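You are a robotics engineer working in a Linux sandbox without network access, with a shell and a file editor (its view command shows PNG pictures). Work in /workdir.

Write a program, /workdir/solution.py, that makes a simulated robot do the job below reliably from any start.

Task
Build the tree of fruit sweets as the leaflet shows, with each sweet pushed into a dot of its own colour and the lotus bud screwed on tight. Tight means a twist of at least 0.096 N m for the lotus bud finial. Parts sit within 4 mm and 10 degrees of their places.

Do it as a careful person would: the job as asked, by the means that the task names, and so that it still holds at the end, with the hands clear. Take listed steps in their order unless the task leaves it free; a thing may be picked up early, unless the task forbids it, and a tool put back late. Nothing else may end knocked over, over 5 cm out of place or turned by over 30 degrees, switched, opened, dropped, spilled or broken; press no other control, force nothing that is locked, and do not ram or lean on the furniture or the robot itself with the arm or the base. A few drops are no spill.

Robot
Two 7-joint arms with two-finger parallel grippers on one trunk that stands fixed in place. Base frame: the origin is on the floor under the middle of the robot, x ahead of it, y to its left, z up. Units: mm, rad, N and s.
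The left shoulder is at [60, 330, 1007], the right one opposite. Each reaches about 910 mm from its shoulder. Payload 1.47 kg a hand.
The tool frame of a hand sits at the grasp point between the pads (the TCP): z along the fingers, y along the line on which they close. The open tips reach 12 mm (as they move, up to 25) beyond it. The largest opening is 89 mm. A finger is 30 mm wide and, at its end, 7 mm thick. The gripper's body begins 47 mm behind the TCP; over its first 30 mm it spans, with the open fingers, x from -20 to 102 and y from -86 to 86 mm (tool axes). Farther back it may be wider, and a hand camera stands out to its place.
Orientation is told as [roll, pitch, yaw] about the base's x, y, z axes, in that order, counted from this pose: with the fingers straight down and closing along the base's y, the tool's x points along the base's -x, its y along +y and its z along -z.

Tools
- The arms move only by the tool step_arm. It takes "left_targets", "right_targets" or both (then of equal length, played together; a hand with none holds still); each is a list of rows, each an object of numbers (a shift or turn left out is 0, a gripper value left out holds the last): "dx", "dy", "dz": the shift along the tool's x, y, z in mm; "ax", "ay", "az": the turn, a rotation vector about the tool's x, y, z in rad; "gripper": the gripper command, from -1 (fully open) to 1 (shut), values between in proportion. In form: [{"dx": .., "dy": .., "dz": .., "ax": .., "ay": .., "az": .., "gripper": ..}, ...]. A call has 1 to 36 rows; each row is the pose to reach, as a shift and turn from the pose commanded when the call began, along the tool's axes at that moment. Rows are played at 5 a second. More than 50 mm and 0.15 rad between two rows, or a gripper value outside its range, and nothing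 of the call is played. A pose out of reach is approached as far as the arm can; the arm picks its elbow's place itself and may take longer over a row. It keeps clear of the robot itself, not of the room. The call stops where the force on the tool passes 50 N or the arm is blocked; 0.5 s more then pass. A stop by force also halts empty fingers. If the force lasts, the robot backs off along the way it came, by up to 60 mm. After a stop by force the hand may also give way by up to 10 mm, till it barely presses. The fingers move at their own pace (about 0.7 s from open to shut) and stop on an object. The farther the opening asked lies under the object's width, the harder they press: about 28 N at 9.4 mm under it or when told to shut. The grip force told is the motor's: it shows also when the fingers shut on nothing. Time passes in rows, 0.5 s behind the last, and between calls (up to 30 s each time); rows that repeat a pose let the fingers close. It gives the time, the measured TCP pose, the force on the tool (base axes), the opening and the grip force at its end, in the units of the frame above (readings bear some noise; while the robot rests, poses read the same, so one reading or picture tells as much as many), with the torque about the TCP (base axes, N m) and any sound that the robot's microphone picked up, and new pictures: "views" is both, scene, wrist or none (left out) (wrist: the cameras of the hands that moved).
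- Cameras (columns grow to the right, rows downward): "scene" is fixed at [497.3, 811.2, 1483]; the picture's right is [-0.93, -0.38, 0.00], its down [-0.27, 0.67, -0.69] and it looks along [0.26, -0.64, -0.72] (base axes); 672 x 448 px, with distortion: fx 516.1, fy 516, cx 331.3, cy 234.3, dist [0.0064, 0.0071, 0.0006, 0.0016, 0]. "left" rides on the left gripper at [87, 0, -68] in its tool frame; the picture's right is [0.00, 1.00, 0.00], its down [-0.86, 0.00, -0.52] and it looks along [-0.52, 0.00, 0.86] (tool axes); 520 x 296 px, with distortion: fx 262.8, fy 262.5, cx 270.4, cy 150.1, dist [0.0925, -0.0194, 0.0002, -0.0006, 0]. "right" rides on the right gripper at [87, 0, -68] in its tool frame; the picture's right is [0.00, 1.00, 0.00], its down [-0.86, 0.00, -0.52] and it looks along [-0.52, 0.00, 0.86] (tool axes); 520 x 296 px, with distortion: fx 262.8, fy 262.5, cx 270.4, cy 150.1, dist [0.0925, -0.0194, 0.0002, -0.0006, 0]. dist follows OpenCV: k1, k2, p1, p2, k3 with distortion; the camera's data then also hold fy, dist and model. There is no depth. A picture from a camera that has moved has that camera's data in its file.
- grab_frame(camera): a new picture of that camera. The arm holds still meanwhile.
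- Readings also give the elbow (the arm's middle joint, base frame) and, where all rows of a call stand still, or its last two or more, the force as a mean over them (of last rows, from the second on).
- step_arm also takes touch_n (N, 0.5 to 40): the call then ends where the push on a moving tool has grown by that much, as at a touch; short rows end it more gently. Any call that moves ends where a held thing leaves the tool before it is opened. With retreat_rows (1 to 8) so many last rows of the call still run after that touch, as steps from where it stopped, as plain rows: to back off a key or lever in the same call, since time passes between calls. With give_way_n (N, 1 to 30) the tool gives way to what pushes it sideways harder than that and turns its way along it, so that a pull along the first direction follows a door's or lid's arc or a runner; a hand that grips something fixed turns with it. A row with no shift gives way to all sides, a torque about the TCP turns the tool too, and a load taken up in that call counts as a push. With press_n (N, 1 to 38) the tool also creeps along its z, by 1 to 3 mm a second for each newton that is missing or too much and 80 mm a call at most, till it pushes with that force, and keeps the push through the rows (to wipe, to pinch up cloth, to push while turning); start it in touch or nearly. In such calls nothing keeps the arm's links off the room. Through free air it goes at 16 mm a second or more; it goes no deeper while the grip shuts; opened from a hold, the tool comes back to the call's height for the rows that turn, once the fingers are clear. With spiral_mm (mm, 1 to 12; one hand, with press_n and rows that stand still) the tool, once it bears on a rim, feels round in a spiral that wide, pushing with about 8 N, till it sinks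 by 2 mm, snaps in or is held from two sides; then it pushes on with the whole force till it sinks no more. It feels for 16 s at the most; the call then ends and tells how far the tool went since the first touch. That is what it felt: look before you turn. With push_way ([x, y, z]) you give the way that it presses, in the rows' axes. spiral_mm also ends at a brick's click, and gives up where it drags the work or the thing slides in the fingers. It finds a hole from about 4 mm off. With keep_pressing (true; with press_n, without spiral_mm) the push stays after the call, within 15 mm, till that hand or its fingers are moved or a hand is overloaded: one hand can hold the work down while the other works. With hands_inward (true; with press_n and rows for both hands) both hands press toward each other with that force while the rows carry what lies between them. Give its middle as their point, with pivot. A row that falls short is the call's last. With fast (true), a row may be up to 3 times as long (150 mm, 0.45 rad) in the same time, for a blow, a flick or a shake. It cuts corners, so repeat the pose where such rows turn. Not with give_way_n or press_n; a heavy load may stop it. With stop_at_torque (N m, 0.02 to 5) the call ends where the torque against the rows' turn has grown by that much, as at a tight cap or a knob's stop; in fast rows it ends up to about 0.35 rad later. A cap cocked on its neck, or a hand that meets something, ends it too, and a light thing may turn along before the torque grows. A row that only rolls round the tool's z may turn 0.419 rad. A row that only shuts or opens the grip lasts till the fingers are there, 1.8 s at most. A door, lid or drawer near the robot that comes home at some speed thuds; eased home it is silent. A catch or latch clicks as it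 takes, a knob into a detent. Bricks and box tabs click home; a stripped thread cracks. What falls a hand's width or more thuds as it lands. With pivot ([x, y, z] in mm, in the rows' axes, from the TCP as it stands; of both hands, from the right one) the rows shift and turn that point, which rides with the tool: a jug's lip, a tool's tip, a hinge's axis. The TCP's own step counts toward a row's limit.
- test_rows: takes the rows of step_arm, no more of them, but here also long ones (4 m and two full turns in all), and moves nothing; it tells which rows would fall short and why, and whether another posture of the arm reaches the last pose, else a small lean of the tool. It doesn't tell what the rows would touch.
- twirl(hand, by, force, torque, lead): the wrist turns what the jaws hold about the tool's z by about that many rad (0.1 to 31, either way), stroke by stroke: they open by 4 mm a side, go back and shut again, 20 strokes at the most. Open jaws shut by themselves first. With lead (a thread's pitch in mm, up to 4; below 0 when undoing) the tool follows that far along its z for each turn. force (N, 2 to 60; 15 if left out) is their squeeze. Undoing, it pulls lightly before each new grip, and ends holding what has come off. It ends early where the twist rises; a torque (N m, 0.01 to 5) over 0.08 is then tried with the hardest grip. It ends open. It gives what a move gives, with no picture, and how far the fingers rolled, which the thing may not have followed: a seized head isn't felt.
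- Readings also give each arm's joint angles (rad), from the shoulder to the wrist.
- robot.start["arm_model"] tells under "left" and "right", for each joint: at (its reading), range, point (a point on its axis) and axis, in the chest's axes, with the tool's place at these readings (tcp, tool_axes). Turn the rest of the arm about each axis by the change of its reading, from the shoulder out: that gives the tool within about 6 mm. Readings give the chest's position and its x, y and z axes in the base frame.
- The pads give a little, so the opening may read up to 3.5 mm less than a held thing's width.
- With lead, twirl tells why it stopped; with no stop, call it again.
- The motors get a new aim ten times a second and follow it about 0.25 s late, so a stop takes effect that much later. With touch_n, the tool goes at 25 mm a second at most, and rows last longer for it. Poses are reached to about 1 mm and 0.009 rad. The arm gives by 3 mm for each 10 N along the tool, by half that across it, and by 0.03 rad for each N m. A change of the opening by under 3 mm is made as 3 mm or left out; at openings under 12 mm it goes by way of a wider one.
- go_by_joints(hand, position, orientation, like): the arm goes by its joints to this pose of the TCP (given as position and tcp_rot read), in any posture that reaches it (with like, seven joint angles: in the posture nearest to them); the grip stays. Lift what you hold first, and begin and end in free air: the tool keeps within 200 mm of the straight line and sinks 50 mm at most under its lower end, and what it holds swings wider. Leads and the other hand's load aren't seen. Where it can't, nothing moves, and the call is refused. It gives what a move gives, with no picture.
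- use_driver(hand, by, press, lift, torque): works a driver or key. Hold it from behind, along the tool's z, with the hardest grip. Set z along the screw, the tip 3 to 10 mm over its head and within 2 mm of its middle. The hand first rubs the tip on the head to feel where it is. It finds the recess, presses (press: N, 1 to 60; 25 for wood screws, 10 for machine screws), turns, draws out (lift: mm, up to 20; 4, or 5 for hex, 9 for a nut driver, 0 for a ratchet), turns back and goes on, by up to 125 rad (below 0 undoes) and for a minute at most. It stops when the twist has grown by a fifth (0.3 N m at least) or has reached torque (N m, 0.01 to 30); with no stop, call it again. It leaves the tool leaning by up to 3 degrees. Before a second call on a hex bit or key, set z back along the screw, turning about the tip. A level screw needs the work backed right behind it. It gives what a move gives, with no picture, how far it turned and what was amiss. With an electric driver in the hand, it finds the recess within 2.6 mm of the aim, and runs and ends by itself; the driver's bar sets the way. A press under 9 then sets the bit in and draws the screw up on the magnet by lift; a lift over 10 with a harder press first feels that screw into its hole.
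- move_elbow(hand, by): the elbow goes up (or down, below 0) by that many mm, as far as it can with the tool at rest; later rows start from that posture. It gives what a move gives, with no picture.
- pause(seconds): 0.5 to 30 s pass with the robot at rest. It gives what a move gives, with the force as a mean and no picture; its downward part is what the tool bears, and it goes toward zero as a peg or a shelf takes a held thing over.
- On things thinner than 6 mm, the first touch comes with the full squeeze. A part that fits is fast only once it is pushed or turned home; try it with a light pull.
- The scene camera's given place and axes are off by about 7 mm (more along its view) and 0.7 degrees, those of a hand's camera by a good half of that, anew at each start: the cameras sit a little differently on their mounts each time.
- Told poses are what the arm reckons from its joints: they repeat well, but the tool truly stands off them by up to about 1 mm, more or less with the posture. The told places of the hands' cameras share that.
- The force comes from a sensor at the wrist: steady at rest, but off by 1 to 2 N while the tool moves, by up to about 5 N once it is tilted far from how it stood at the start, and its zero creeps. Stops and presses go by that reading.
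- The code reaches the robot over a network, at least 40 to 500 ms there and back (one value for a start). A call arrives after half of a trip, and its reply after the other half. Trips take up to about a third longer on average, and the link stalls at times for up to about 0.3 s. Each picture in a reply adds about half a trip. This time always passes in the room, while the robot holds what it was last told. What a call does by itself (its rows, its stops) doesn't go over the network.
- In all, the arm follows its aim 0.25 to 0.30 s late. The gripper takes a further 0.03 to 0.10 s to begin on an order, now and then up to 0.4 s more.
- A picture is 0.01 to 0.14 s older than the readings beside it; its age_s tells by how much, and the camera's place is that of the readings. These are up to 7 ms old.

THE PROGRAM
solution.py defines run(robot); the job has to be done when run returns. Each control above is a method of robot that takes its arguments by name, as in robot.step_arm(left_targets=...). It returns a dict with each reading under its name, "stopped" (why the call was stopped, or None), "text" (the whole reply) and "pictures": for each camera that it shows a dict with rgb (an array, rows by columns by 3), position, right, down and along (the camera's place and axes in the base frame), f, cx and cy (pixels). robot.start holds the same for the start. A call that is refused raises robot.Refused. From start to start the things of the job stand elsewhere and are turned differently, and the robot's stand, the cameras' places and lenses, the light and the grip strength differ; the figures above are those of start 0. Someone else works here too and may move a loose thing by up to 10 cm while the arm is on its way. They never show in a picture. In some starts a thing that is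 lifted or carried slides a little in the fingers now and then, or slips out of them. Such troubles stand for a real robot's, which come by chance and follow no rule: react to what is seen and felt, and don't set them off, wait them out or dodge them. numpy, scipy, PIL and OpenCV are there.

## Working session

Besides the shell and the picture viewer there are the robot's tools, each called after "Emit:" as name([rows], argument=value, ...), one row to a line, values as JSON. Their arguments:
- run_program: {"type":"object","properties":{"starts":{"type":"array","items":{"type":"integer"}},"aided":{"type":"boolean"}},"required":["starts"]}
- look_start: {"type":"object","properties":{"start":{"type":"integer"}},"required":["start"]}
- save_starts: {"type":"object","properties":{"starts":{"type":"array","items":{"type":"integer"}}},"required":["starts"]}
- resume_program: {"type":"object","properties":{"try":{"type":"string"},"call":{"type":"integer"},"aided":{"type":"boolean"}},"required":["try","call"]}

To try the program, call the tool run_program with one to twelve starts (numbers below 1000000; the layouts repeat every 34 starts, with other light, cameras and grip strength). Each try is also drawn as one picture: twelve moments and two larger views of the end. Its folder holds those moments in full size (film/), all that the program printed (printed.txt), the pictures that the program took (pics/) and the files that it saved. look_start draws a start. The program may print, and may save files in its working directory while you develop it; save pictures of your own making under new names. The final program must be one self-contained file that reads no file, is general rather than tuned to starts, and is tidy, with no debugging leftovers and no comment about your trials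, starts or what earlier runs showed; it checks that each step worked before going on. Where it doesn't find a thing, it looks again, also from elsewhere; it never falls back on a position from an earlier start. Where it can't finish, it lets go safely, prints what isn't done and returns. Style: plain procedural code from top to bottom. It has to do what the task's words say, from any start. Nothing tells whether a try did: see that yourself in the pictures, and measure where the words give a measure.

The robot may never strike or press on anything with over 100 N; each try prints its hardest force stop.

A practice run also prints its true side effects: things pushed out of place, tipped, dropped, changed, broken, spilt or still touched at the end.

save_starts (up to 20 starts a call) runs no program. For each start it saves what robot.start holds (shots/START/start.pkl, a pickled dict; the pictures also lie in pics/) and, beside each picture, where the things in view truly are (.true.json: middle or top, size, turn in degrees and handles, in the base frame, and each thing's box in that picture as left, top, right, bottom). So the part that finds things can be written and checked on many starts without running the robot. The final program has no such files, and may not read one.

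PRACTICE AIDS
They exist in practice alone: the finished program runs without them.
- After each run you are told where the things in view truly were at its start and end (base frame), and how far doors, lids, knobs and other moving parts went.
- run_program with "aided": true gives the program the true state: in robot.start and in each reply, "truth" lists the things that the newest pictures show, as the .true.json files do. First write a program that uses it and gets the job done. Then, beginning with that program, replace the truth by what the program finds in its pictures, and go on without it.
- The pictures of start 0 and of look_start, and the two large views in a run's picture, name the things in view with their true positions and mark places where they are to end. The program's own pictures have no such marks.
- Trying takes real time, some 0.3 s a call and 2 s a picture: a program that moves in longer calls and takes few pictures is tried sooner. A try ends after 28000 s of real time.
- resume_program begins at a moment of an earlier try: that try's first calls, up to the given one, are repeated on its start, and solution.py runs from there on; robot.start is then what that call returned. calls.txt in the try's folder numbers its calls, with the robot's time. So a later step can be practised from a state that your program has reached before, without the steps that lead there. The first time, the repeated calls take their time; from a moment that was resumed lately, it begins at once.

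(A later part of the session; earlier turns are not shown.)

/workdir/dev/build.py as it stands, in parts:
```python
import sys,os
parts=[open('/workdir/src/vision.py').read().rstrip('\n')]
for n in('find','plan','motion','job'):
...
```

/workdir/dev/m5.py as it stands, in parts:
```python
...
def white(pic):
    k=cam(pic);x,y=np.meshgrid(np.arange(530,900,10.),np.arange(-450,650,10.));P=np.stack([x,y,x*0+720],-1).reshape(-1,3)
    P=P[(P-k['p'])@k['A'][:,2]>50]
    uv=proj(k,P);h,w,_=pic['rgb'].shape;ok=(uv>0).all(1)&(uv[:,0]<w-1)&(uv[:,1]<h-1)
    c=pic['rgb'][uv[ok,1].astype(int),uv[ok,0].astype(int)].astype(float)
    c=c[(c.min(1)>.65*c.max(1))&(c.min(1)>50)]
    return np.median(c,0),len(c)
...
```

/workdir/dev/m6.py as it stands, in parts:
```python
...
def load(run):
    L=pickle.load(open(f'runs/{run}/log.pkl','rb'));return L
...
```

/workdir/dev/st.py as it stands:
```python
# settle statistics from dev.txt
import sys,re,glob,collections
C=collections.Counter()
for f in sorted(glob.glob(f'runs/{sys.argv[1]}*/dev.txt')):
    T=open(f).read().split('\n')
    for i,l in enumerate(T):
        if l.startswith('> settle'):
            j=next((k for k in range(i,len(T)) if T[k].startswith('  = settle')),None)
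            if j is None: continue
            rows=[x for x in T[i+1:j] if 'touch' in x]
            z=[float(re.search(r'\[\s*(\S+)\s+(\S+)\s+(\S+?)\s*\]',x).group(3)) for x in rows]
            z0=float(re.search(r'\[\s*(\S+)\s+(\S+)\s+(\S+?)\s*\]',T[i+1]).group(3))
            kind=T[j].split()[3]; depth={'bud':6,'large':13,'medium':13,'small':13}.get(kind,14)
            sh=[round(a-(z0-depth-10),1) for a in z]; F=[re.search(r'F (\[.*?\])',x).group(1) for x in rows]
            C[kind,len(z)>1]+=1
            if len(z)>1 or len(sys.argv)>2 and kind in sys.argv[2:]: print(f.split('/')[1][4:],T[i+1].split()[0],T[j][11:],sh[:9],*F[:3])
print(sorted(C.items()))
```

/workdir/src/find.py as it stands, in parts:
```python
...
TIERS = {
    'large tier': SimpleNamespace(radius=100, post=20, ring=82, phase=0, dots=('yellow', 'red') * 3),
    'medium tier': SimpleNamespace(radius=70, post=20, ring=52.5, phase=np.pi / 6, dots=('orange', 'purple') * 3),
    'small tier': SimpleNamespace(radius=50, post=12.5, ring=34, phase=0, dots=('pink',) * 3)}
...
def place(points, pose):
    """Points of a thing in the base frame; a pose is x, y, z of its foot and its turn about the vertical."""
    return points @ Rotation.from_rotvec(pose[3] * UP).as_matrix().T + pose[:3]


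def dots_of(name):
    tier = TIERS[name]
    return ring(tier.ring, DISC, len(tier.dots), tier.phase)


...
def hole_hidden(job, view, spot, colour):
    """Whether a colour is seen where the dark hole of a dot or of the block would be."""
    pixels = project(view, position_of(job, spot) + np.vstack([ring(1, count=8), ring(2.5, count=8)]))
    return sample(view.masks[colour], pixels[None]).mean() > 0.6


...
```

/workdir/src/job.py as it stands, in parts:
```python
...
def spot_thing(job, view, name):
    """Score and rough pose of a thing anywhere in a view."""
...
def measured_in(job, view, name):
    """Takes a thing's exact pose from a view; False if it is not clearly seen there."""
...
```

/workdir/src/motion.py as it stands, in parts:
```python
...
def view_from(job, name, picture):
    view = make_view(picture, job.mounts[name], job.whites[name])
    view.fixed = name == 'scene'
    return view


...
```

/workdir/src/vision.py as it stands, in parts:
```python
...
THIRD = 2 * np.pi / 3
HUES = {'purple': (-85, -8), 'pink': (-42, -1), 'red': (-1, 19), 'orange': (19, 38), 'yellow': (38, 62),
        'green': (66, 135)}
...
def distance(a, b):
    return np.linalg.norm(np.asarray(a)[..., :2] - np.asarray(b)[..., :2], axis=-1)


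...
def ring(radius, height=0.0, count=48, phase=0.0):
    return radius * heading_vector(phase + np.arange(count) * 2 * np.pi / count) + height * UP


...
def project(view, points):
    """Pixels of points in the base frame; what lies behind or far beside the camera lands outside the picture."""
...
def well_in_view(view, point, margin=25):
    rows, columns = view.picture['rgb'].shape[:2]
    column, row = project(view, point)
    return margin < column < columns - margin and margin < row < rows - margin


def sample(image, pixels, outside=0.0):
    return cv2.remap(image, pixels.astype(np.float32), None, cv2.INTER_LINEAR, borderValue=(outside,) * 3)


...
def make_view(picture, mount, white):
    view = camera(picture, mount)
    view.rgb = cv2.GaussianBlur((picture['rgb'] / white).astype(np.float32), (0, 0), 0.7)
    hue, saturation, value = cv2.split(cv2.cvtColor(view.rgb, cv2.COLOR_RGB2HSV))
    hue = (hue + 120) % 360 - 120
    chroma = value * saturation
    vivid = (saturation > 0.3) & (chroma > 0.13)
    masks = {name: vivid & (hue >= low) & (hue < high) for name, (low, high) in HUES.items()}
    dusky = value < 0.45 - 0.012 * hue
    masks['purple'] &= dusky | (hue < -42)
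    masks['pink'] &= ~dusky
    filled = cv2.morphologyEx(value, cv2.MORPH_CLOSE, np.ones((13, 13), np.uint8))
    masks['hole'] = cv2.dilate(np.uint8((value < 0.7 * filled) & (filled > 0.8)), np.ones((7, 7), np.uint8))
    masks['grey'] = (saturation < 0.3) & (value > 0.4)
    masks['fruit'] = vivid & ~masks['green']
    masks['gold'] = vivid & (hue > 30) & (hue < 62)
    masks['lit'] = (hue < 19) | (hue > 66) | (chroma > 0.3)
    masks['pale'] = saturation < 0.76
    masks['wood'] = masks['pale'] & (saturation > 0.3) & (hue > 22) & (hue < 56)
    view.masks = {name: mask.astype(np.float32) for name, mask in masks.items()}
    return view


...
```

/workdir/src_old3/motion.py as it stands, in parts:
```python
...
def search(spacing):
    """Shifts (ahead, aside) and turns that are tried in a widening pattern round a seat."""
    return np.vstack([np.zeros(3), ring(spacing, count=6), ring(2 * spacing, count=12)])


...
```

View /workdir/v/a.png

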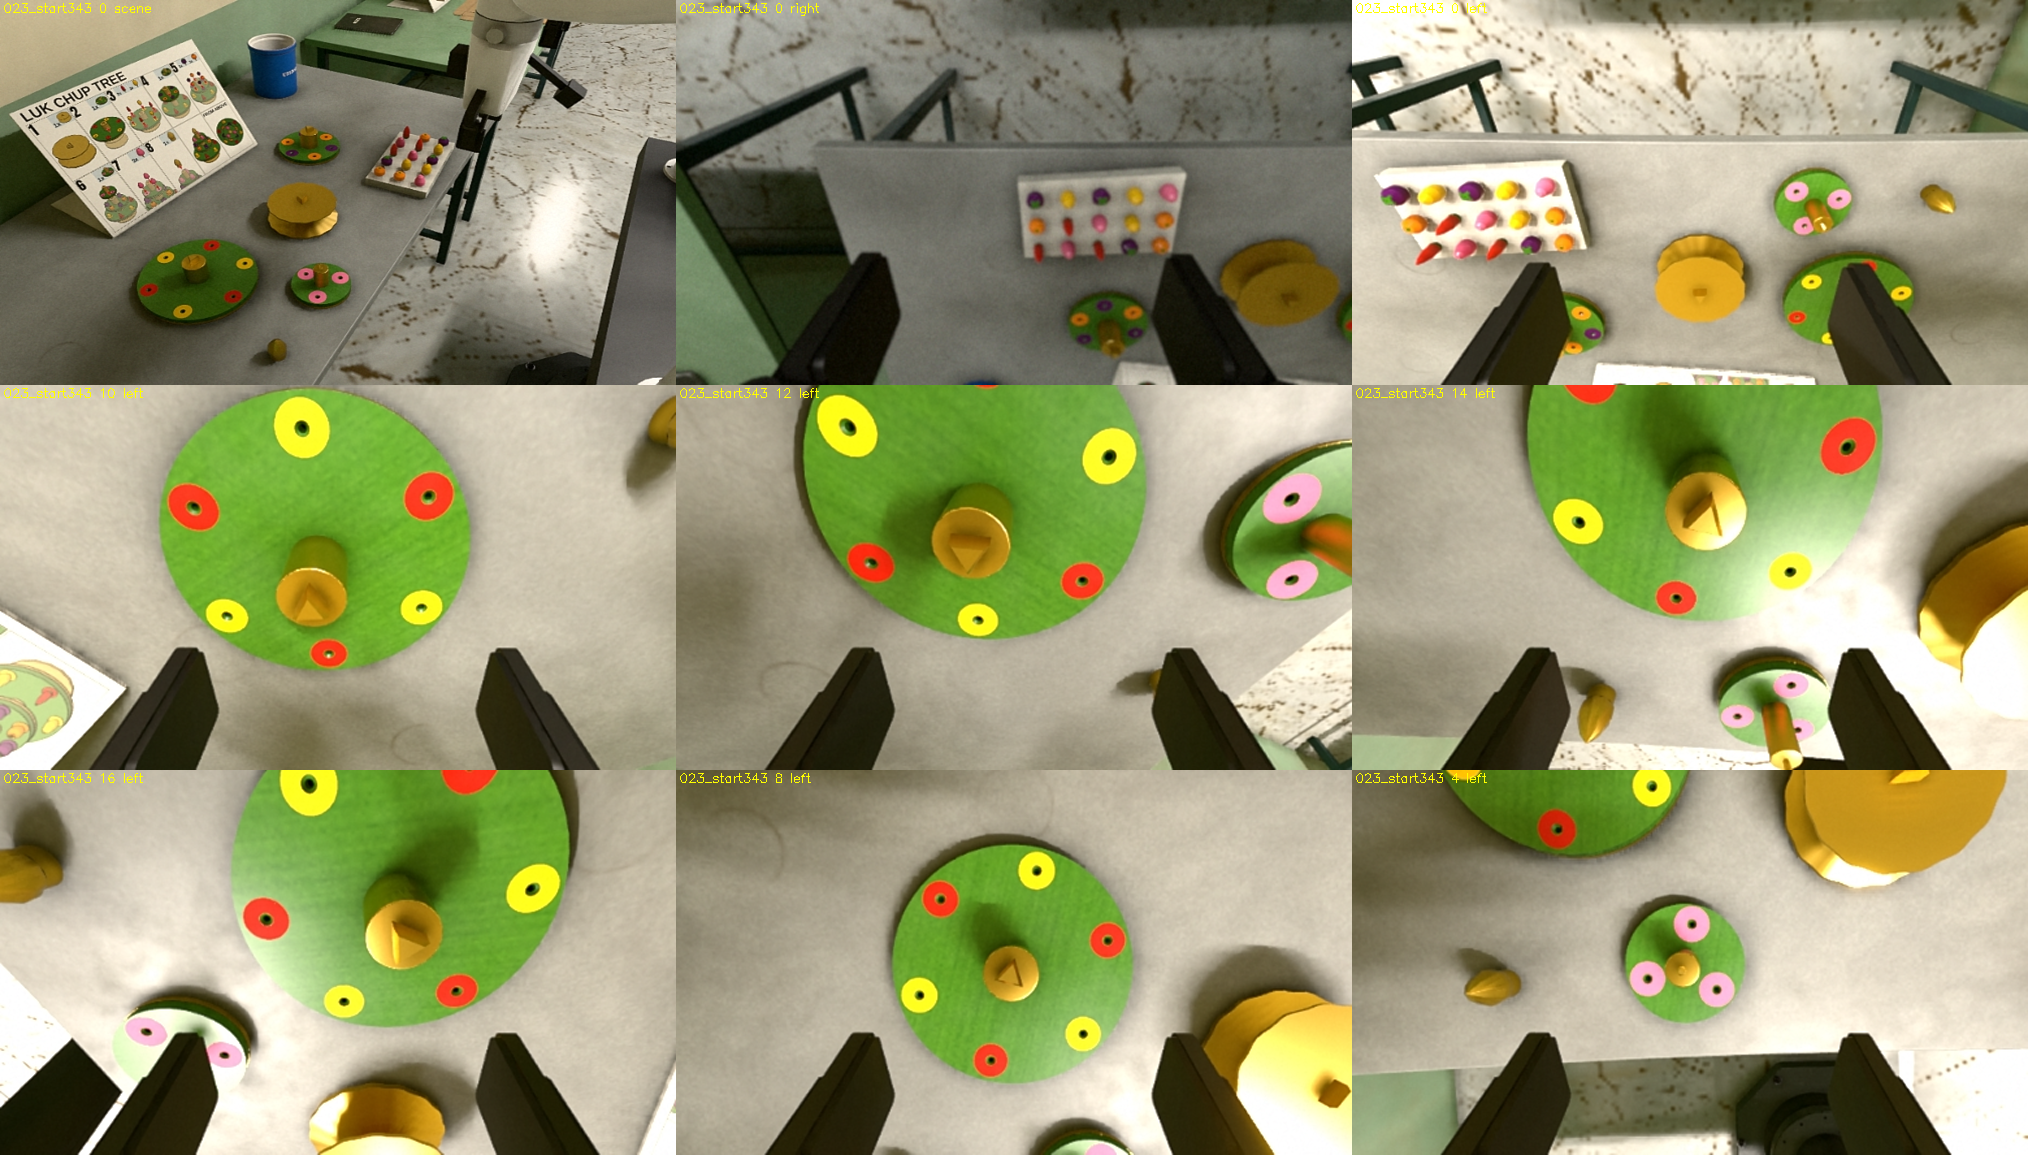

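```bash
cd /workdir; cat > /tmp/o1.py <<'E'
import sys,pickle
sys.path.insert(0,'/workdir/src')
from job import *
np.set_printoptions(suppress=True,precision=2,linewidth=200)
L=pickle.load(open('runs/023_start343/log.pkl','rb'))
for i in (10,12,14,16,8,4):
    st=L[i][3]; job=SimpleNamespace(**st); print(i,job.whites['left'])
    v=view_from(job,'left',L[i][2]['pictures']['left'])
    for name in ('large tier','small tier'):
        sc,p=spot_thing(job,v,name); print(' ',name,round(sc,2),p)
        pose=job.things[name]
        for d,c in zip(dots_of(name),TIERS[name].dots):
            px=project(v,place(d+ring(9,count=12),pose))[None]
            if not well_in_view(v,place(d,pose),10): continue
            raw=np.median(sample(v.picture['rgb'],px)[0],0); n=np.median(sample(v.rgb,px)[0],0)
            h=cv2.cvtColor(n[None,None].astype(np.float32),cv2.COLOR_RGB2HSV)[0,0]
            print('    ',c,raw,n,h)
E
python /tmp/o1.py; cat dev/camstat.py
```

```text
10 [190. 180. 159.]
  large tier 0.37 [747.   374.   720.     0.49]
     yellow [255. 255.  22.] [1.34 1.41 0.14] [63.49  0.9   1.41]
     red [251.5  56.5  22.5] [1.31 0.32 0.14] [9.24 0.89 1.31]
     yellow [254. 254.  30.] [1.34 1.41 0.19] [63.65  0.86  1.41]
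     red [254.   60.   30.5] [1.33 0.34 0.19] [7.87 0.85 1.33]
     yellow [255. 255.  42.] [1.34 1.42 0.26] [63.86  0.81  1.42]
     red [254.   56.5  28.5] [1.34 0.32 0.18] [7.23 0.87 1.34]
  small tier 0.14 [786.   359.   720.    -1.05]
12 [190. 180. 159.]
  large tier 0.37 [744.   347.   720.    -1.09]
     yellow [255. 255.  22.] [1.34 1.42 0.14] [63.48  0.9   1.42]
     red [254.5  41.   13.5] [1.34 0.23 0.09] [6.8  0.93 1.34]
     yellow [255.  255.   26.5] [1.34 1.41 0.17] [63.55  0.88  1.41]
     red [255.   55.5  31.5] [1.34 0.31 0.2 ] [5.86 0.85 1.34]
     yellow [255.  255.   40.5] [1.34 1.42 0.25] [63.85  0.82  1.42]
  small tier 0.16 [594.   332.   720.    -0.34]
     pink [255. 181. 208.] [1.34 1.   1.3 ] [306.56   0.25   1.34]
     pink [255. 182. 216.] [1.34 1.01 1.35] [297.8    0.25   1.35]
14 [190. 180. 159.]
  large tier 0.52 [732.   341.   720.     0.86]
     yellow [255.  255.   30.5] [1.34 1.42 0.2 ] [63.69  0.86  1.42]
     red [255.   64.5  42. ] [1.34 0.36 0.26] [5.38 0.8  1.34]
     yellow [255. 255.  54.] [1.34 1.42 0.34] [64.21  0.76  1.42]
     red [255.  62.  40.] [1.34 0.35 0.25] [5.1  0.81 1.34]
  small tier 0.16 [597.   332.   720.    -0.16]
     pink [254.5 195.  224.5] [1.33 1.08 1.39] [288.12   0.22   1.39]
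     pink [255.  193.5 225. ] [1.34 1.07 1.4 ] [288.68   0.23   1.4 ]
     pink [253.5 195.  227. ] [1.33 1.08 1.4 ] [286.86   0.23   1.4 ]
16 [190. 180. 159.]
  large tier 0.49 [732.   338.   720.     0.86]
     yellow [255.  255.   25.5] [1.34 1.41 0.16] [63.53  0.89  1.41]
     red [254.  67.  45.] [1.33 0.37 0.29] [4.8  0.78 1.33]
     yellow [255. 255.  51.] [1.34 1.41 0.32] [64.09  0.77  1.41]
     red [254.   58.5  35.5] [1.33 0.33 0.22] [5.73 0.84 1.33]
  small tier 0.14 [786.   383.   720.    -1.05]
     pink [255. 190. 222.] [1.34 1.06 1.39] [290.71   0.24   1.39]
     pink [255.  191.5 223.5] [1.34 1.06 1.41] [288.37   0.25   1.41]
     pink [31.5 30.   6. ] [0.17 0.16 0.04] [58.85  0.78  0.17]
8 [190. 180. 159.]
  large tier 0.48 [732.   341.   720.     0.86]
     yellow [126.5 172.5  36.5] [0.68 0.98 0.23] [83.56  0.76  0.98]
     red [125.5 147.5  33.5] [0.68 0.81 0.21] [73.6   0.74  0.81]
     yellow [125.5 173.5  38.5] [0.69 0.99 0.24] [83.69  0.76  0.99]
     red [164.5 138.5  63.5] [0.88 0.71 0.38] [40.58  0.57  0.88]
     yellow [180.5 201.5  83.5] [0.96 1.12 0.55] [76.26  0.51  1.12]
     red [190. 144.  61.] [0.98 0.79 0.37] [41.32  0.62  0.98]
  small tier 0.14 [780.   404.   720.    -1.05]
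4 [190. 180. 159.]
  large tier 0.33 [645.   449.   720.     0.56]
     red [127.   65.   10.5] [0.68 0.37 0.08] [29.12  0.89  0.68]
     yellow [146.  187.5  34.5] [0.8  1.05 0.22] [78.07  0.79  1.05]
  small tier 0.2 [597.   329.   720.    -0.16]
     pink [122.5 177.5  79. ] [0.66 0.98 0.51] [101.17   0.48   0.98]
     pink [183.5 154.5  56. ] [0.96 0.85 0.39] [48.29  0.59  0.96]
     pink [207. 191. 181.] [1.09 1.06 1.13] [264.21   0.06   1.13]
import pickle,sys,glob; sys.path[:0]=['src']
from job import *
np.set_printoptions(suppress=True,precision=1,linewidth=200)
R=[]
for f in sorted(glob.glob('shots/*/start.pkl')):
    s=pickle.load(open(f,'rb'))
    for n,p in s['pictures'].items():
        c=sample(p['rgb'],project(camera(p,np.zeros(6)),table_grid(10)[5:40])).reshape(-1,3).astype(float); c=c[c.max(1)>0]
        g=p['rgb'].mean(2).astype(np.float32); m=np.percentile(c.mean(1),65)
        w=np.median(c[abs(c.mean(1)-m)<0.2*m],0)
        noise=np.median(abs(g-cv2.medianBlur(g,3)))/m; gr=np.hypot(cv2.Sobel(g,-1,1,0),cv2.Sobel(g,-1,0,1)); gb=cv2.GaussianBlur(g,(0,0),2); gr2=np.hypot(cv2.Sobel(gb,-1,1,0),cv2.Sobel(gb,-1,0,1))
        R.append((f.split('/')[1],n,m,w[2]/w[0],w[1]/w[0],noise,np.percentile(gr,99.5)/np.percentile(gr2,99.5),np.percentile(p['rgb'].max(2),99.9),(p['rgb'].max(2)>250).mean()))
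print(len(R))
for k,name in list(enumerate('x x bright b/r g/r noise sharp top clipped'.split()))[2:]:
    S=sorted(R,key=lambda r:r[k]); f=lambda r:f'{r[0]}{r[1][0]}:{r[k]:.3g}'
    print(name,*map(f,S[:9]),'.. med',f'{S[len(S)//2][k]:.3g} ..',*map(f,S[-6:]))
```

```bash
cd /workdir; cp -r src src_old4; python dev/camstat.py | cut -c1-260; python - <<'E'
import sys
sys.path.insert(0,'dev'); from ed import *
p='src/vision.py'
sub(p,"'pink': (-42, -1)","'pink': (-85, -1)")
sub(p,"""    view.rgb = cv2.GaussianBlur((picture['rgb'] / white).astype(np.float32), (0, 0), 0.7)
    hue, saturation, value = cv2.split(cv2.cvtColor(view.rgb, cv2.COLOR_RGB2HSV))
""","""    levels = np.float32(picture['rgb'] / white)
    unclipped = np.where(picture['rgb'] > 250, np.float32(1.12 * 255 / white.min()), levels)
    view.rgb = cv2.GaussianBlur(levels, (0, 0), 0.7)
    hue, saturation, value = cv2.split(cv2.cvtColor(cv2.GaussianBlur(unclipped, (0, 0), 0.7), cv2.COLOR_RGB2HSV))
""")
sub(p,"""    dusky = value < 0.45 - 0.012 * hue
    masks['purple'] &= dusky | (hue < -42)
""","""    dusky = value < np.where(hue < -42, 1.25, 0.45 - 0.012 * hue)
    masks['purple'] &= dusky
""")
E
cat > dev/expo.py <<'E'
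# usage: expo.py srcdir runs...   replays measurements with changed exposure
import sys,pickle,re,collections
sys.path.insert(0,'/workdir/'+sys.argv[1])
from job import *
np.set_printoptions(suppress=True,precision=2,linewidth=200)
MODES={'asis':None,'warm':(200,188,165),'neutral':(195,195,195),'blue':(168,186,202)}
res=collections.defaultdict(lambda:[0,0]); errs=collections.defaultdict(list)
for run in sys.argv[2:]:
    L=pickle.load(open(f'/workdir/runs/{run}/log.pkl','rb')); T=open(f'/workdir/runs/{run}/dev.txt').read().split('\n')
    jobs=[]
    for a,b,c in zip(T,T[1:],T[2:]):
        m=re.match(r'  #(\d+) look (\w+)',a)
        if not m: continue
        k=re.match(r'> measured_in (.*) real',b)
        if k and c.startswith('  = True'): jobs.append((int(m[1]),m[2],k[1]))
        if b.startswith('  = planted True'): jobs.append((int(m[1]),m[2],'planted'))
    for i,cam,name in jobs:
        st=L[i][3]; after=L[i+1][3]
        for mode,w in MODES.items():
            job=SimpleNamespace(**pickle.loads(pickle.dumps(st))); pic=dict(L[i][2]['pictures'][cam])
            if w is not None:
                pic['rgb']=np.clip(np.array(w)*(pic['rgb']/job.whites[cam])**0.9,0,255).astype(np.uint8); job.whites[cam]=np.array(w,float)
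            v=view_from(job,cam,pic)
            if name=='planted':
                dot=[s for s in after['sweets'] if s not in st['sweets']][0]; col=after['sweets'][dot]
                ok=hole_hidden(job,v,dot,col); key='hid '+col
            else:
                if name not in job.things or name not in after['things']: continue
                ok=measured_in(job,v,name); key=name
                if ok: errs[mode,key].append(distance(job.things[name],after['things'][name]))
                if name in TIERS or name=='block':
                    sc,p=spot_thing(job,v,name) if i%3==0 else (None,None)
                    if sc is not None: res[mode,'spot '+name][0]+=sc>0.6 and distance(p,after['things'][name])<12; res[mode,'spot '+name][1]+=1
            res[mode,key][0]+=ok; res[mode,key][1]+=1
for key in sorted({k for _,k in res}):
    print(f'{key:18}',*[f"{m} {res[m,key][0]}/{res[m,key][1]}"+(f" ({max(errs[m,key]):.1f})" if errs[m,key] else '') for m in MODES],sep=' | ')
E
(python dev/expo.py src_old4 023_start329 023_start315 023_start321 023_start324 > /tmp/e_old.txt 2>&1 &) ; time python dev/expo.py src 023_start329 023_start315 023_start321 023_start324; sleep 10; echo; cat /tmp/e_old.txt
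```

```text
402
bright 115l:12.3 329s:45.3 17s:70 356l:77 302s:77.3 33s:77.7 362s:80 319l:80.3 334s:81 .. med 107 .. 375r:135 396r:136 332r:136 308r:138 31r:148 343l:176
b/r 115l:0.6 359r:0.681 7l:0.681 346l:0.694 378s:0.695 339l:0.698 29l:0.703 21s:0.708 4l:0.711 .. med 0.857 .. 377r:1.03 383r:1.04 300r:1.06 386l:1.06 377l:1.13 315r:1.23
g/r 312l:0.861 115l:0.867 359r:0.875 7l:0.876 384l:0.877 339l:0.881 394r:0.884 21s:0.885 305l:0.887 .. med 0.973 .. 383r:1.07 338r:1.09 386l:1.09 318s:1.1 377l:1.14 315r:1.21
noise 16r:0 31l:0 314l:0 343l:0.00189 332r:0.00245 360r:0.00248 14r:0.00253 385s:0.00255 332l:0.00256 .. med 0.00554 .. 32s:0.0119 8s:0.0121 374s:0.0125 356l:0.013 329s:0.0147 115l:0.027
sharp 16r:1.64 384l:1.64 361l:1.66 393r:1.67 31l:1.67 321l:1.67 0l:1.69 388l:1.69 9r:1.72 .. med 2.19 .. 315s:3.1 10s:3.12 24s:3.15 342s:3.17 390s:3.21 27s:3.21
top 115l:38 304r:165 1r:169 356l:169 329s:172 0r:173 318r:176 319l:176 319r:177 .. med 232 .. 392s:255 395s:255 396l:255 397s:255 397r:255 5r:255
clipped 0r:0 0l:0 1r:0 10r:0 115l:0 12r:0 13s:0 13r:0 13l:0 .. med 3.25e-05 .. 309s:0.0685 314s:0.0796 343l:0.0955 21s:0.0967 340s:0.119 369s:0.123
block              | asis 60/60 (0.0) | warm 60/60 (1.0) | neutral 60/60 (1.7) | blue 60/60 (1.3)
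bud                | asis 5/5 (0.0) | warm 5/5 (1.4) | neutral 5/5 (1.3) | blue 5/5 (1.1)
hid orange         | asis 12/12 | warm 12/12 | neutral 11/12 | blue 12/12
hid pink           | asis 12/12 | warm 12/12 | neutral 9/12 | blue 12/12
hid purple         | asis 12/12 | warm 12/12 | neutral 12/12 | blue 12/12
hid red            | asis 12/12 | warm 11/12 | neutral 11/12 | blue 11/12
hid yellow         | asis 12/12 | warm 11/12 | neutral 12/12 | blue 12/12
large tier         | asis 37/37 (0.0) | warm 37/37 (0.4) | neutral 37/37 (0.4) | blue 37/37 (0.3)
medium tier        | asis 33/33 (0.0) | warm 33/33 (0.3) | neutral 33/33 (0.5) | blue 33/33 (0.3)
pedestal           | asis 16/16 (0.0) | warm 12/16 (0.7) | neutral 10/16 (0.5) | blue 15/16 (0.4)
small tier         | asis 26/26 (0.0) | warm 26/26 (0.6) | neutral 26/26 (0.5) | blue 26/26 (0.4)
spot block         | asis 10/16 | warm 10/16 | neutral 8/16 | blue 10/16
spot large tier    | asis 3/8 | warm 3/8 | neutral 3/8 | blue 3/8
spot medium tier   | asis 6/10 | warm 7/10 | neutral 5/10 | blue 6/10
spot small tier    | asis 5/8 | warm 6/8 | neutral 5/8 | blue 6/8

block              | asis 60/60 (0.0) | warm 59/60 (1.0) | neutral 59/60 (1.7) | blue 60/60 (1.3)
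bud                | asis 5/5 (0.0) | warm 5/5 (1.4) | neutral 5/5 (1.3) | blue 5/5 (1.1)
hid orange         | asis 12/12 | warm 9/12 | neutral 9/12 | blue 11/12
hid pink           | asis 12/12 | warm 6/12 | neutral 6/12 | blue 10/12
hid purple         | asis 12/12 | warm 12/12 | neutral 12/12 | blue 12/12
hid red            | asis 12/12 | warm 11/12 | neutral 11/12 | blue 11/12
hid yellow         | asis 12/12 | warm 12/12 | neutral 12/12 | blue 12/12
large tier         | asis 37/37 (0.0) | warm 34/37 (0.4) | neutral 37/37 (0.4) | blue 37/37 (0.3)
medium tier        | asis 33/33 (0.0) | warm 33/33 (0.3) | neutral 33/33 (0.5) | blue 33/33 (0.3)
pedestal           | asis 16/16 (0.0) | warm 10/16 (0.6) | neutral 10/16 (0.5) | blue 15/16 (0.4)
small tier         | asis 26/26 (0.0) | warm 26/26 (0.6) | neutral 26/26 (0.5) | blue 26/26 (0.4)
spot block         | asis 10/16 | warm 5/16 | neutral 5/16 | blue 10/16
spot large tier    | asis 3/8 | warm 2/8 | neutral 3/8 | blue 3/8
spot medium tier   | asis 6/10 | warm 0/10 | neutral 2/10 | blue 6/10
spot small tier    | asis 5/8 | warm 4/8 | neutral 4/8 | blue 5/8
real	0m44.433s
user	0m43.320s
sys	0m0.706s
```

```bash
cd /workdir; python /tmp/o1.py | grep -E "tier|^[0-9]"; cat > /tmp/dr.py <<'E'
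import re,glob
import numpy as np
for f in sorted(glob.glob('/workdir/runs/0*/dev.txt')):
    T=open(f).read().split('\n')
    for i,l in enumerate(T):
        m=re.match(r'> find_fallen (.*) real',l)
        if m and T[i-1].startswith('> recover'):
            back=[x for x in T[max(0,i-14):i] if re.search(r' w ([0-3]\.\d|-0\.\d) |left the tool',x)]
            inj=[x for x in T[max(0,i-14):i] if x.startswith('! ')]
            fit=[x for x in T[i:i+200] if x.startswith('  = fit') or x.startswith('Not done') or x.startswith('  = recovered')]
            good=[x for x in fit if not x.startswith('  = fit') or float(re.search(r' (\d\.\d\d) near',x)[1])>0.41]
            pos=re.search(r'\[(.*?)\]',back[0])[1] if back else None
            print(f.split('/')[3],m[1],'INJ' if inj else '   ',pos,'|',(re.sub(r'near.*foot','',good[0])[:80] if good else None))
E
python /tmp/dr.py
```

```text
10 [190. 180. 159.]
  large tier 0.88 [789.   404.   720.    -0.17]
  small tier 0.14 [786.   359.   720.    -1.05]
12 [190. 180. 159.]
  large tier 0.7 [789.   407.   720.    -0.17]
  small tier 0.52 [597.   329.   720.    -0.34]
14 [190. 180. 159.]
  large tier 0.51 [732.   344.   720.     0.86]
  small tier 0.76 [594.   323.   720.    -0.16]
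16 [190. 180. 159.]
  large tier 0.71 [786.   404.   720.    -0.17]
  small tier 0.39 [591.   320.   720.    -0.16]
8 [190. 180. 159.]
  large tier 0.89 [786.   407.   720.    -0.17]
  small tier 0.2 [669.   341.   720.    -0.52]
4 [190. 180. 159.]
  large tier 0.33 [645.   449.   720.     0.56]
  small tier 0.91 [597.   323.   720.    -0.16]
015_start0 red     None |   = fit yellow 0.51  [571.2 468.7 733.6] way -9 lean 164 cpu 1.2
015_start0 red     None |   = fit yellow 0.51  [571.2 468.7 733.6] way -9 lean 164 cpu 1.2
015_start0 yellow     None |   = fit yellow 0.51  [571.2 468.7 733.6] way -9 lean 164 cpu 1.2
015_start0 purple     None |   = fit orange 0.74  [701.4  92.3 726. ] way -158 lean 60 cpu 1.6
015_start0 purple     None |   = fit orange 0.74  [701.4  92.3 726. ] way -158 lean 60 cpu 1.6
015_start0 orange     None |   = fit orange 0.74  [701.4  92.3 726. ] way -158 lean 60 cpu 1.6
015_start0 orange     None |   = fit orange 0.67  [602.3  65.8 733.9] way 71 lean 61 cpu 1.5
015_start1 large tier     None |   = fit large tier 0.47  [808.2 216.8 690.2] way 177 lean 96 cpu 0.4
015_start10 large tier     None |   = fit large tier 0.50  [691.8 276.4 696.2] way 27 lean 110 cpu 0.4
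015_start10 yellow     None |   = fit yellow 0.68  [543.9 -18.8 730.2] way -12 lean 85 cpu 1.4
015_start10 purple     None |   = fit orange 0.78  [711.2  59.1 742.5] way -105 lean 132 cpu 1.7
015_start10 purple     None |   = fit orange 0.78  [711.2  59.1 742.5] way -105 lean 132 cpu 1.7
015_start10 orange     None |   = fit orange 0.78  [711.2  59.1 742.5] way -105 lean 132 cpu 1.7
015_start10 purple     None |   = fit small tier 0.80  [631.1 238.9 725.3] way -175 lean 79 cpu 0.3
015_start10 small tier     None |   = fit small tier 0.80  [631.1 238.9 725.3] way -175 lean 79 cpu 0.3
015_start14 red     None |   = fit red 0.44  [599.5  82.1 720.7] way -39 lean 85 cpu 1.2
015_start14 yellow     None |   = fit yellow 0.71  [629.2 -45.1 743.7] way -142 lean 15 cpu 1.4
015_start14 yellow     None |   = fit yellow 0.73  [628.6 -45.9 743.8] way -140 lean 16 cpu 1.4
015_start14 red     None |   = fit red 0.63  [643.8 -33.4 749.8] way 153 lean 114 cpu 1.3
015_start14 purple     None | Not done: the sweets do not go into the medium tier. Missing from the tree: smal
015_start18 red     None |   = fit red 0.66  [729.3  66.2 728.2] way 51 lean 104 cpu 1.2
015_start18 red     709.8  64.7 846.7 |   = fit red 0.66  [729.3  66.2 728.2] way 51 lean 104 cpu 1.2
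015_start18 red     None |   = fit red 0.69  [ 721.4 -160.2  724.8] way 20 lean 87 cpu 1.3
015_start18 yellow     None |   = fit yellow 0.45  [683.5  77.6 732. ] way -178 lean 65 cpu 1.6
015_start18 medium tier     None |   = fit medium tier 0.68  [830.8  12.9 748.4] way 65 lean 178 cpu 0.4
015_start2 yellow     None |   = fit yellow 0.78  [724.   47.3 735.3] way 165 lean 103 cpu 1.4
015_start2 yellow     None |   = fit yellow 0.77  [727.5  43.7 729.6] way 141 lean 80 cpu 1.4
015_start2 red     None |   = fit red 0.47  [ 637.4 -186.2  743.4] way -14 lean 78 cpu 1.4
015_start2 red     None |   = fit red 0.47  [ 637.1 -186.2  744.7] way -13 lean 78 cpu 1.6
015_start2 orange     None |   = fit orange 0.64  [714.1 133.1 725.8] way -138 lean 64 cpu 1.6
015_start2 purple     None |   = fit purple 0.50  [623.4  39.1 723.5] way -96 lean 56 cpu 1.4
015_start2 purple     None |   = fit purple 0.90  [ 623.4 -280.5  741.6] way -116 lean 180 cpu 1.4
015_start2 orange     None |   = fit purple 0.90  [ 624.1 -280.2  742.2] way -31 lean 179 cpu 1.4
015_start2 purple     None |   = fit purple 0.90  [ 624.1 -280.2  742.2] way -31 lean 179 cpu 1.4
015_start2 pink     None |   = fit bud 0.76  [603.4 306.2 750.6] way 126 lean 173 cpu 1.1
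015_start2 pink     None |   = fit bud 0.76  [603.4 306.2 750.6] way 126 lean 173 cpu 1.1
015_start2 bud     None |   = fit bud 0.76  [603.4 306.2 750.6] way 126 lean 173 cpu 1.1
015_start22 large tier     None |   = fit large tier 0.57  [710.3 258.1 711.5] way 97 lean 67 cpu 0.4
015_start3 yellow     None |   = fit yellow 0.71  [654.9 134.  796. ] way 17 lean 25 cpu 1.4
015_start3 red     None |   = fit red 0.62  [677.9  12.9 726.7] way 162 lean 101 cpu 1.2
015_start3 red     None |   = fit red 0.66  [ 604.4 -170.8  748.6] way -30 lean 104 cpu 1.6
015_start3 medium tier     None |   = fit medium tier 0.98  [751.4  63.1 750. ] way -117 lean 180 cpu 0.4
015_start4 yellow     None |   = fit yellow 0.45  [611.2 -60.  743.1] way -131 lean 133 cpu 1.4
015_start4 red     None |   = fit red 0.52  [636.9   4.5 732. ] way 107 lean 76 cpu 1.2
015_start4 red     None |   = fit red 0.59  [637.9   3.7 725. ] way 96 lean 107 cpu 1.1
015_start4 yellow     None |   = fit yellow 0.75  [ 573.9 -196.4  744.6] way -166 lean 21 cpu 1.3
015_start4 medium tier     None |   = fit medium tier 0.93  [754.2 -16.7 750.4] way 130 lean 179 cpu 0.4
015_start5 large tier     None |   = fit large tier 0.50  [807.4 277.6 690. ] way -14 lean 56 cpu 0.4
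015_start7 red     None |   = fit yellow 0.75  [581.8 -59.3 756.5] way 153 lean 107 cpu 1.0
015_start7 yellow     None |   = fit yellow 0.75  [581.8 -59.3 756.5] way 153 lean 107 cpu 1.0
015_start7 red     None |   = fit red 0.64  [ 638.8 -122.2  750.7] way 118 lean 107 cpu 1.3
015_start9 small tier     None |   = fit small tier 0.75  [585.6 283.5 716.5] way -116 lean 79 cpu 0.3
016_start100 purple     None |   = fit purple 0.58  [659.4 348.8 726.5] way 179 lean 62 cpu 1.7
016_start100 purple     None |   = fit purple 0.68  [646.9 276.1 741. ] way 122 lean 180 cpu 1.7
016_start101 purple     None |   = fit purple 0.66  [711.4 262.9 732.1] way -13 lean 90 cpu 1.5
016_start104 purple     None |   = fit purple 0.72  [727.1 241.7 741. ] way -138 lean 180 cpu 1.4
016_start106 orange     None |   = fit orange 0.59  [508.9 305.5 726.3] way 47 lean 62 cpu 1.9
016_start106 purple     None | Not done: the mangosteen has fallen out of sight. Missing from the tree: small t
016_start107 purple     None | Not done: the mangosteen has fallen out of sight. Missing from the tree: small t
016_start109 bud     None |   = fit bud 0.52  [717.5 261.6 732.7] way 118 lean 86 cpu 1.6
016_start111 orange     None |   = fit orange 0.58  [ 702.7 -233.2  726.3] way 167 lean 62 cpu 1.6
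017_start112 small tier     None |   = fit small tier 0.81  [588.  346.  719.8] way -76 lean 1 cpu 0.5
017_start112 bud     None |   = fit bud 0.52  [576.3 267.3 720. ] way 0 lean 0 cpu 1.4
017_start113 large tier     None |   = fit large tier 0.88  [734.6 283.9 719. ] way -119 lean 0 cpu 0.6
017_start113 bud     None |   = fit bud 0.52  [647.5 493.7 720. ] way 0 lean 0 cpu 1.6
017_start114 red     None |   = recovered red
017_start114 purple     None | None
017_start114 pink     None |   = fit pink 0.63  [ 567.6 -327.4  733.1] way -178 lean 106 cpu 1.7
017_start114 bud     None |   = fit bud 0.72  [564.3 636.5 732.7] way -15 lean 86 cpu 1.6
017_start116 bud     None |   = fit bud 0.56  [580.7 333.4 720. ] way 0 lean 0 cpu 1.5
017_start117 large tier     None |   = fit large tier 0.89  [757.1 302.  720. ] way 149 lean 0 cpu 0.6
017_start117 medium tier     None |   = fit medium tier 0.84  [754.6  29.2 720.2] way 69 lean 0 cpu 0.7
017_start117 orange     None | None
017_start117 pink     None | None
017_start118 large tier     None |   = fit large tier 0.89  [798.  397.8 719.6] way -102 lean 0 cpu 0.7
017_start118 pink     None |   = fit pink 0.73  [712.1 322.1 733.1] way 122 lean 106 cpu 1.7
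017_start118 bud     None |   = fit bud 0.72  [708.5 535.5 732.7] way -108 lean 86 cpu 1.5
017_start119 large tier     None |   = fit large tier 0.89  [760.9 262.4 719.7] way -13 lean 0 cpu 0.6
017_start119 medium tier     None |   = fit medium tier 0.86  [785.3   2.4 720.7] way 126 lean 1 cpu 0.7
017_start119 medium tier     783.8  18.6 828.6 |   = fit medium tier 0.86  [783.8   2.1 720.1] way 64 lean 1 cpu 0.6
017_start119 small tier     None | Not done: the small tier has fallen out of sight. Missing from the tree: small t
017_start120 medium tier     None |   = fit medium tier 0.48  [692.8  98.4 776.7] way -30 lean 52 cpu 0.8
017_start121 large tier     None |   = fit large tier 0.89  [680.1 203.9 748.7] way 51 lean 17 cpu 0.8
017_start121 medium tier     None |   = fit medium tier 0.85  [759.2 -34.3 719.3] way 119 lean 0 cpu 0.7
017_start121 pink     None |   = fit pink 0.65  [564.8 273.2 733.1] way -166 lean 106 cpu 1.4
017_start121 bud     None |   = fit bud 0.46  [612.  258.8 732.7] way -44 lean 86 cpu 1.5
017_start122 large tier     None |   = fit large tier 0.91  [772.2 374.7 719.4] way 98 lean 0 cpu 0.6
017_start122 medium tier     None |   = fit medium tier 0.86  [733.1  31.  732.2] way 4 lean 10 cpu 0.8
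017_start122 small tier     None |   = fit small tier 0.82  [593.  336.1 719.8] way 153 lean 1 cpu 0.4
017_start123 bud     None |   = fit bud 0.63  [615.9 271.2 732.7] way 24 lean 86 cpu 1.5
023_start373 bud     612.  279.5 865.5 | Not done: the bud has fallen out of sight. Missing from the tree: the tightened 
```

View /workdir/runs/023_start397/film.png

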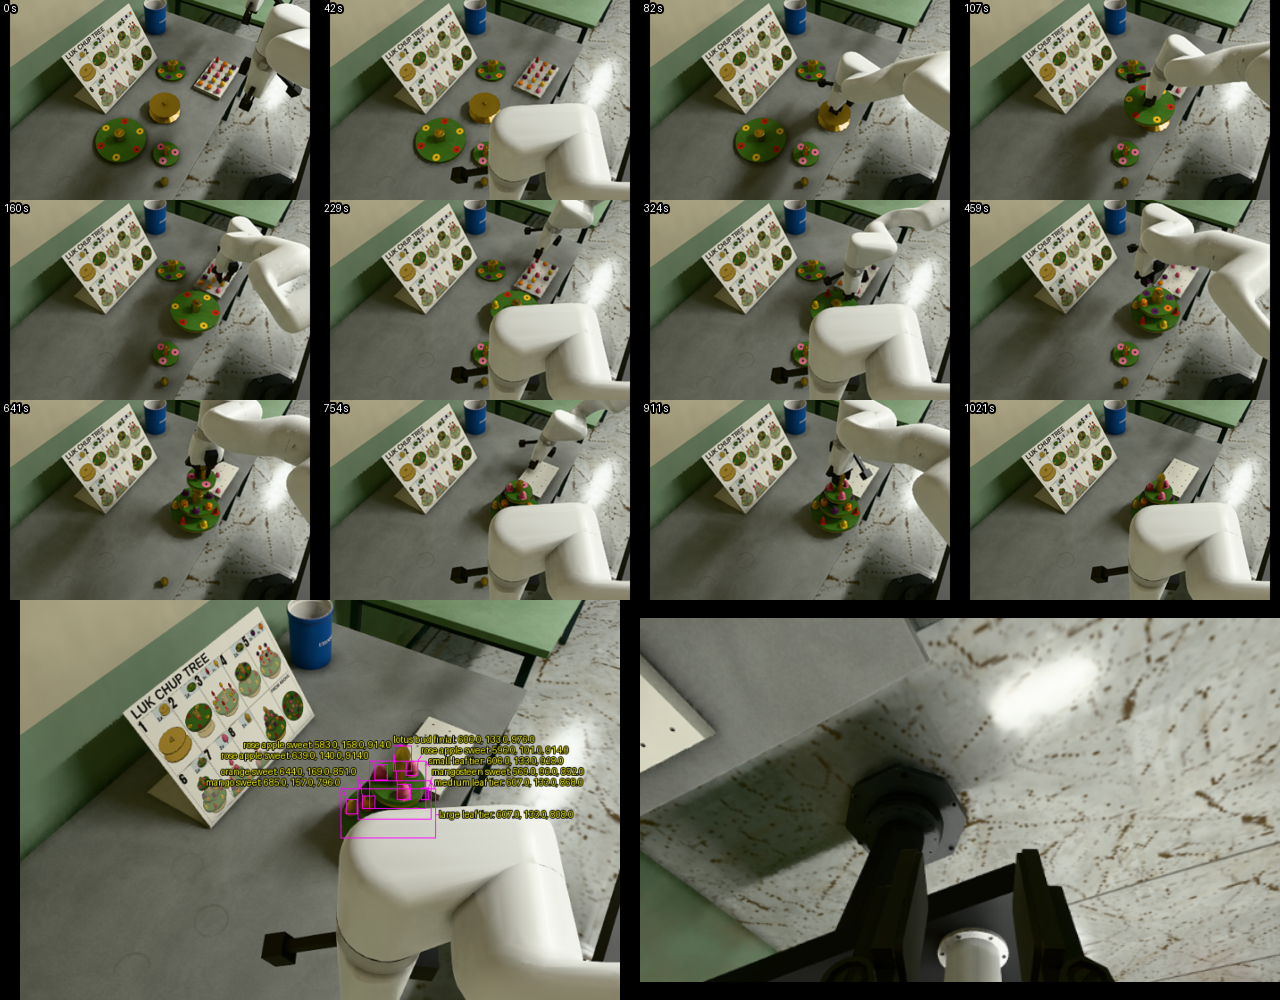

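```bash
cd /workdir; ls runs/023_start397 runs/023_start397/film; cat runs/023_start397/printed.txt | cut -c1-300 | head; for d in runs/023_*; do echo $d $(grep -c "> locate" $d/dev.txt) $(grep -c "= False" $d/dev.txt) $(grep -c "out of reach" $d/dev.txt) $(grep -c "> recover" $d/dev.txt) $(grep "fingers rolled" $d/dev.txt | wc -l); done; python dev/st.py 023 | tail -20
```

```text
runs/023_start397:
calls.txt
dev.txt
film
film.png
fits.pkl
log.pkl
pics
printed.txt
solution.py

runs/023_start397/film:
00_0s.png
01_42s.png
02_82s.png
03_107s.png
04_160s.png
05_229s.png
06_324s.png
07_459s.png
08_641s.png
09_754s.png
10_911s.png
11_1021s.png
Done: the tree is built and the bud is tight.
real 3230 calls 364
runs/023_start115 2 0 0 0 7
runs/023_start315 3 2 0 0 6
runs/023_start318 4 2 0 0 7
runs/023_start321 4 3 1 0 6
runs/023_start324 3 2 0 0 7
runs/023_start325 0 0 0 0 7
runs/023_start329 2 1 1 0 7
runs/023_start343 5 1 0 0 0
runs/023_start353 4 3 1 0 7
runs/023_start373 1 3 0 1 0
runs/023_start385 4 1 0 0 7
runs/023_start397 5 1 1 0 7
start321 #319 True pink right tilt 9 [-7.1, -7.4] [-0.5, -0.1, 0.3] [-0.1, 0.1, 0.7]
start325 #35 True large tier left tilt 14 [-2.7, -10.0] [2.2, 1.0, -2.7] [-2.8, 2.5, 0.2]
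start325 #237 True purple right tilt 0 [0.4, -11.1] [-2.1, -0.5, -0.1] [0.0, 0.4, 0.6]
start329 #243 True purple right tilt 5 [2.5, 0.3, -11.2] [-1.1, -0.5, 0.0] [-0.8, -0.2, -0.1] [-2.3, -2.2, 1.8]
start353 #156 True medium tier right tilt 28 [-6.0, -6.2, -6.3, 6.6, -6.3] [-2.4, -1.8, 0.3] [1.1, -0.4, 0.3] [-4.4, -5.4, 10.4]
start373 #275 True small tier left tilt 0 [-2.4, -2.6, -2.6, 10.3, -2.7] [0.4, -0.4, 0.0] [0.2, 0.0, 0.2] [-0.3, 0.2, -0.2]
[(('bud', False), 10), (('large', False), 10), (('large', True), 1), (('medium', False), 10), (('medium', True), 1), (('orange', False), 33), (('pink', False), 32), (('pink', True), 1), (('purple', False), 31), (('purple', True), 2), (('red', False), 33), (('small', False), 10), (('small', True), 1), (('yellow', False), 33)]
```

```bash
cd /workdir; cat > /tmp/mv.py <<'E'
import pickle,glob,sys,numpy as np
from types import SimpleNamespace
for f in sorted(glob.glob('/workdir/runs/0[12]*/log.pkl')):
    if f.split('/')[3][:3] not in ('013','014','016','017','023'): continue
    try: L=pickle.load(open(f,'rb'))
    except Exception as e: print(f,e); continue
    last={}; out=[]
    for i,e in enumerate(L):
        name,kw,r=e[:3]; st=e[3] if len(e)>3 else None
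        if st and st.get('holding') is not None:
            k=st['holding'].kind.split()[0]
            for n in list(last):
                if k in n or k=='pedestal': last.pop(n)
            if k in('red','yellow','orange','purple','pink'): last.pop('sw',None)
            continue
        T=r.get('truth') or []
        for t in T:
            n=t['name']
            if 'sweet' in n: continue
            c=np.array(t['centre'])
            if n in last and np.linalg.norm(c-last[n][1])>12: out.append(f"{n.split()[0]} #{last[n][0]}->{i} {np.round(c-last[n][1])}")
            last[n]=(i,c)
        if st and 'block' in st['things']:
            c=st['things']['block'][:3]
            if 'block' in last and np.linalg.norm(c-last['block'][1])>22: out.append(f"block #{i} {np.round(c-last['block'][1])}")
            last['block']=(i,c.copy())
    if out: print(f.split('/')[3],*out,sep=' | ')
E
python /tmp/mv.py; ls runs | cut -c1-3 | uniq -c | tr '\n' ' '
```

```text
      1 003       1 004       1 005       1 006       1 007       1 008       1 009       4 010      12 011      12 012       4 013       1 014      12 015      12 016      12 017      12 023 Traceback (most recent call last):
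  File "/tmp/mv.py", line 11, in <module>
    k=st['holding'].kind.split()[0]
      ^^^^^^^^^^^^^^^^^^
AttributeError: 'types.SimpleNamespace' object has no attribute 'kind'
```

```bash
cd /workdir; sed -i "s/('013','014','016','017','023')/('016','017','023')/; s/k=st\['holding'\].kind.split()\[0\]/k=getattr(st['holding'],'kind','x').split()[0]/" /tmp/mv.py; python /tmp/mv.py
```

```text
016_start109 | small #313->381 [ 122.  119. -172.]
016_start110 | gold #15->16 [ 60. -27.   1.]
017_start119 | small #327->328 [  3. -26.   0.]
017_start120 | block #59 [13. 23.  0.]
023_start324 | large #34->35 [ 21. -77.   0.]
023_start385 | large #41->42 [-17.  50.   1.]
023_start397 | block #5 [ 5. 35.  0.]
```

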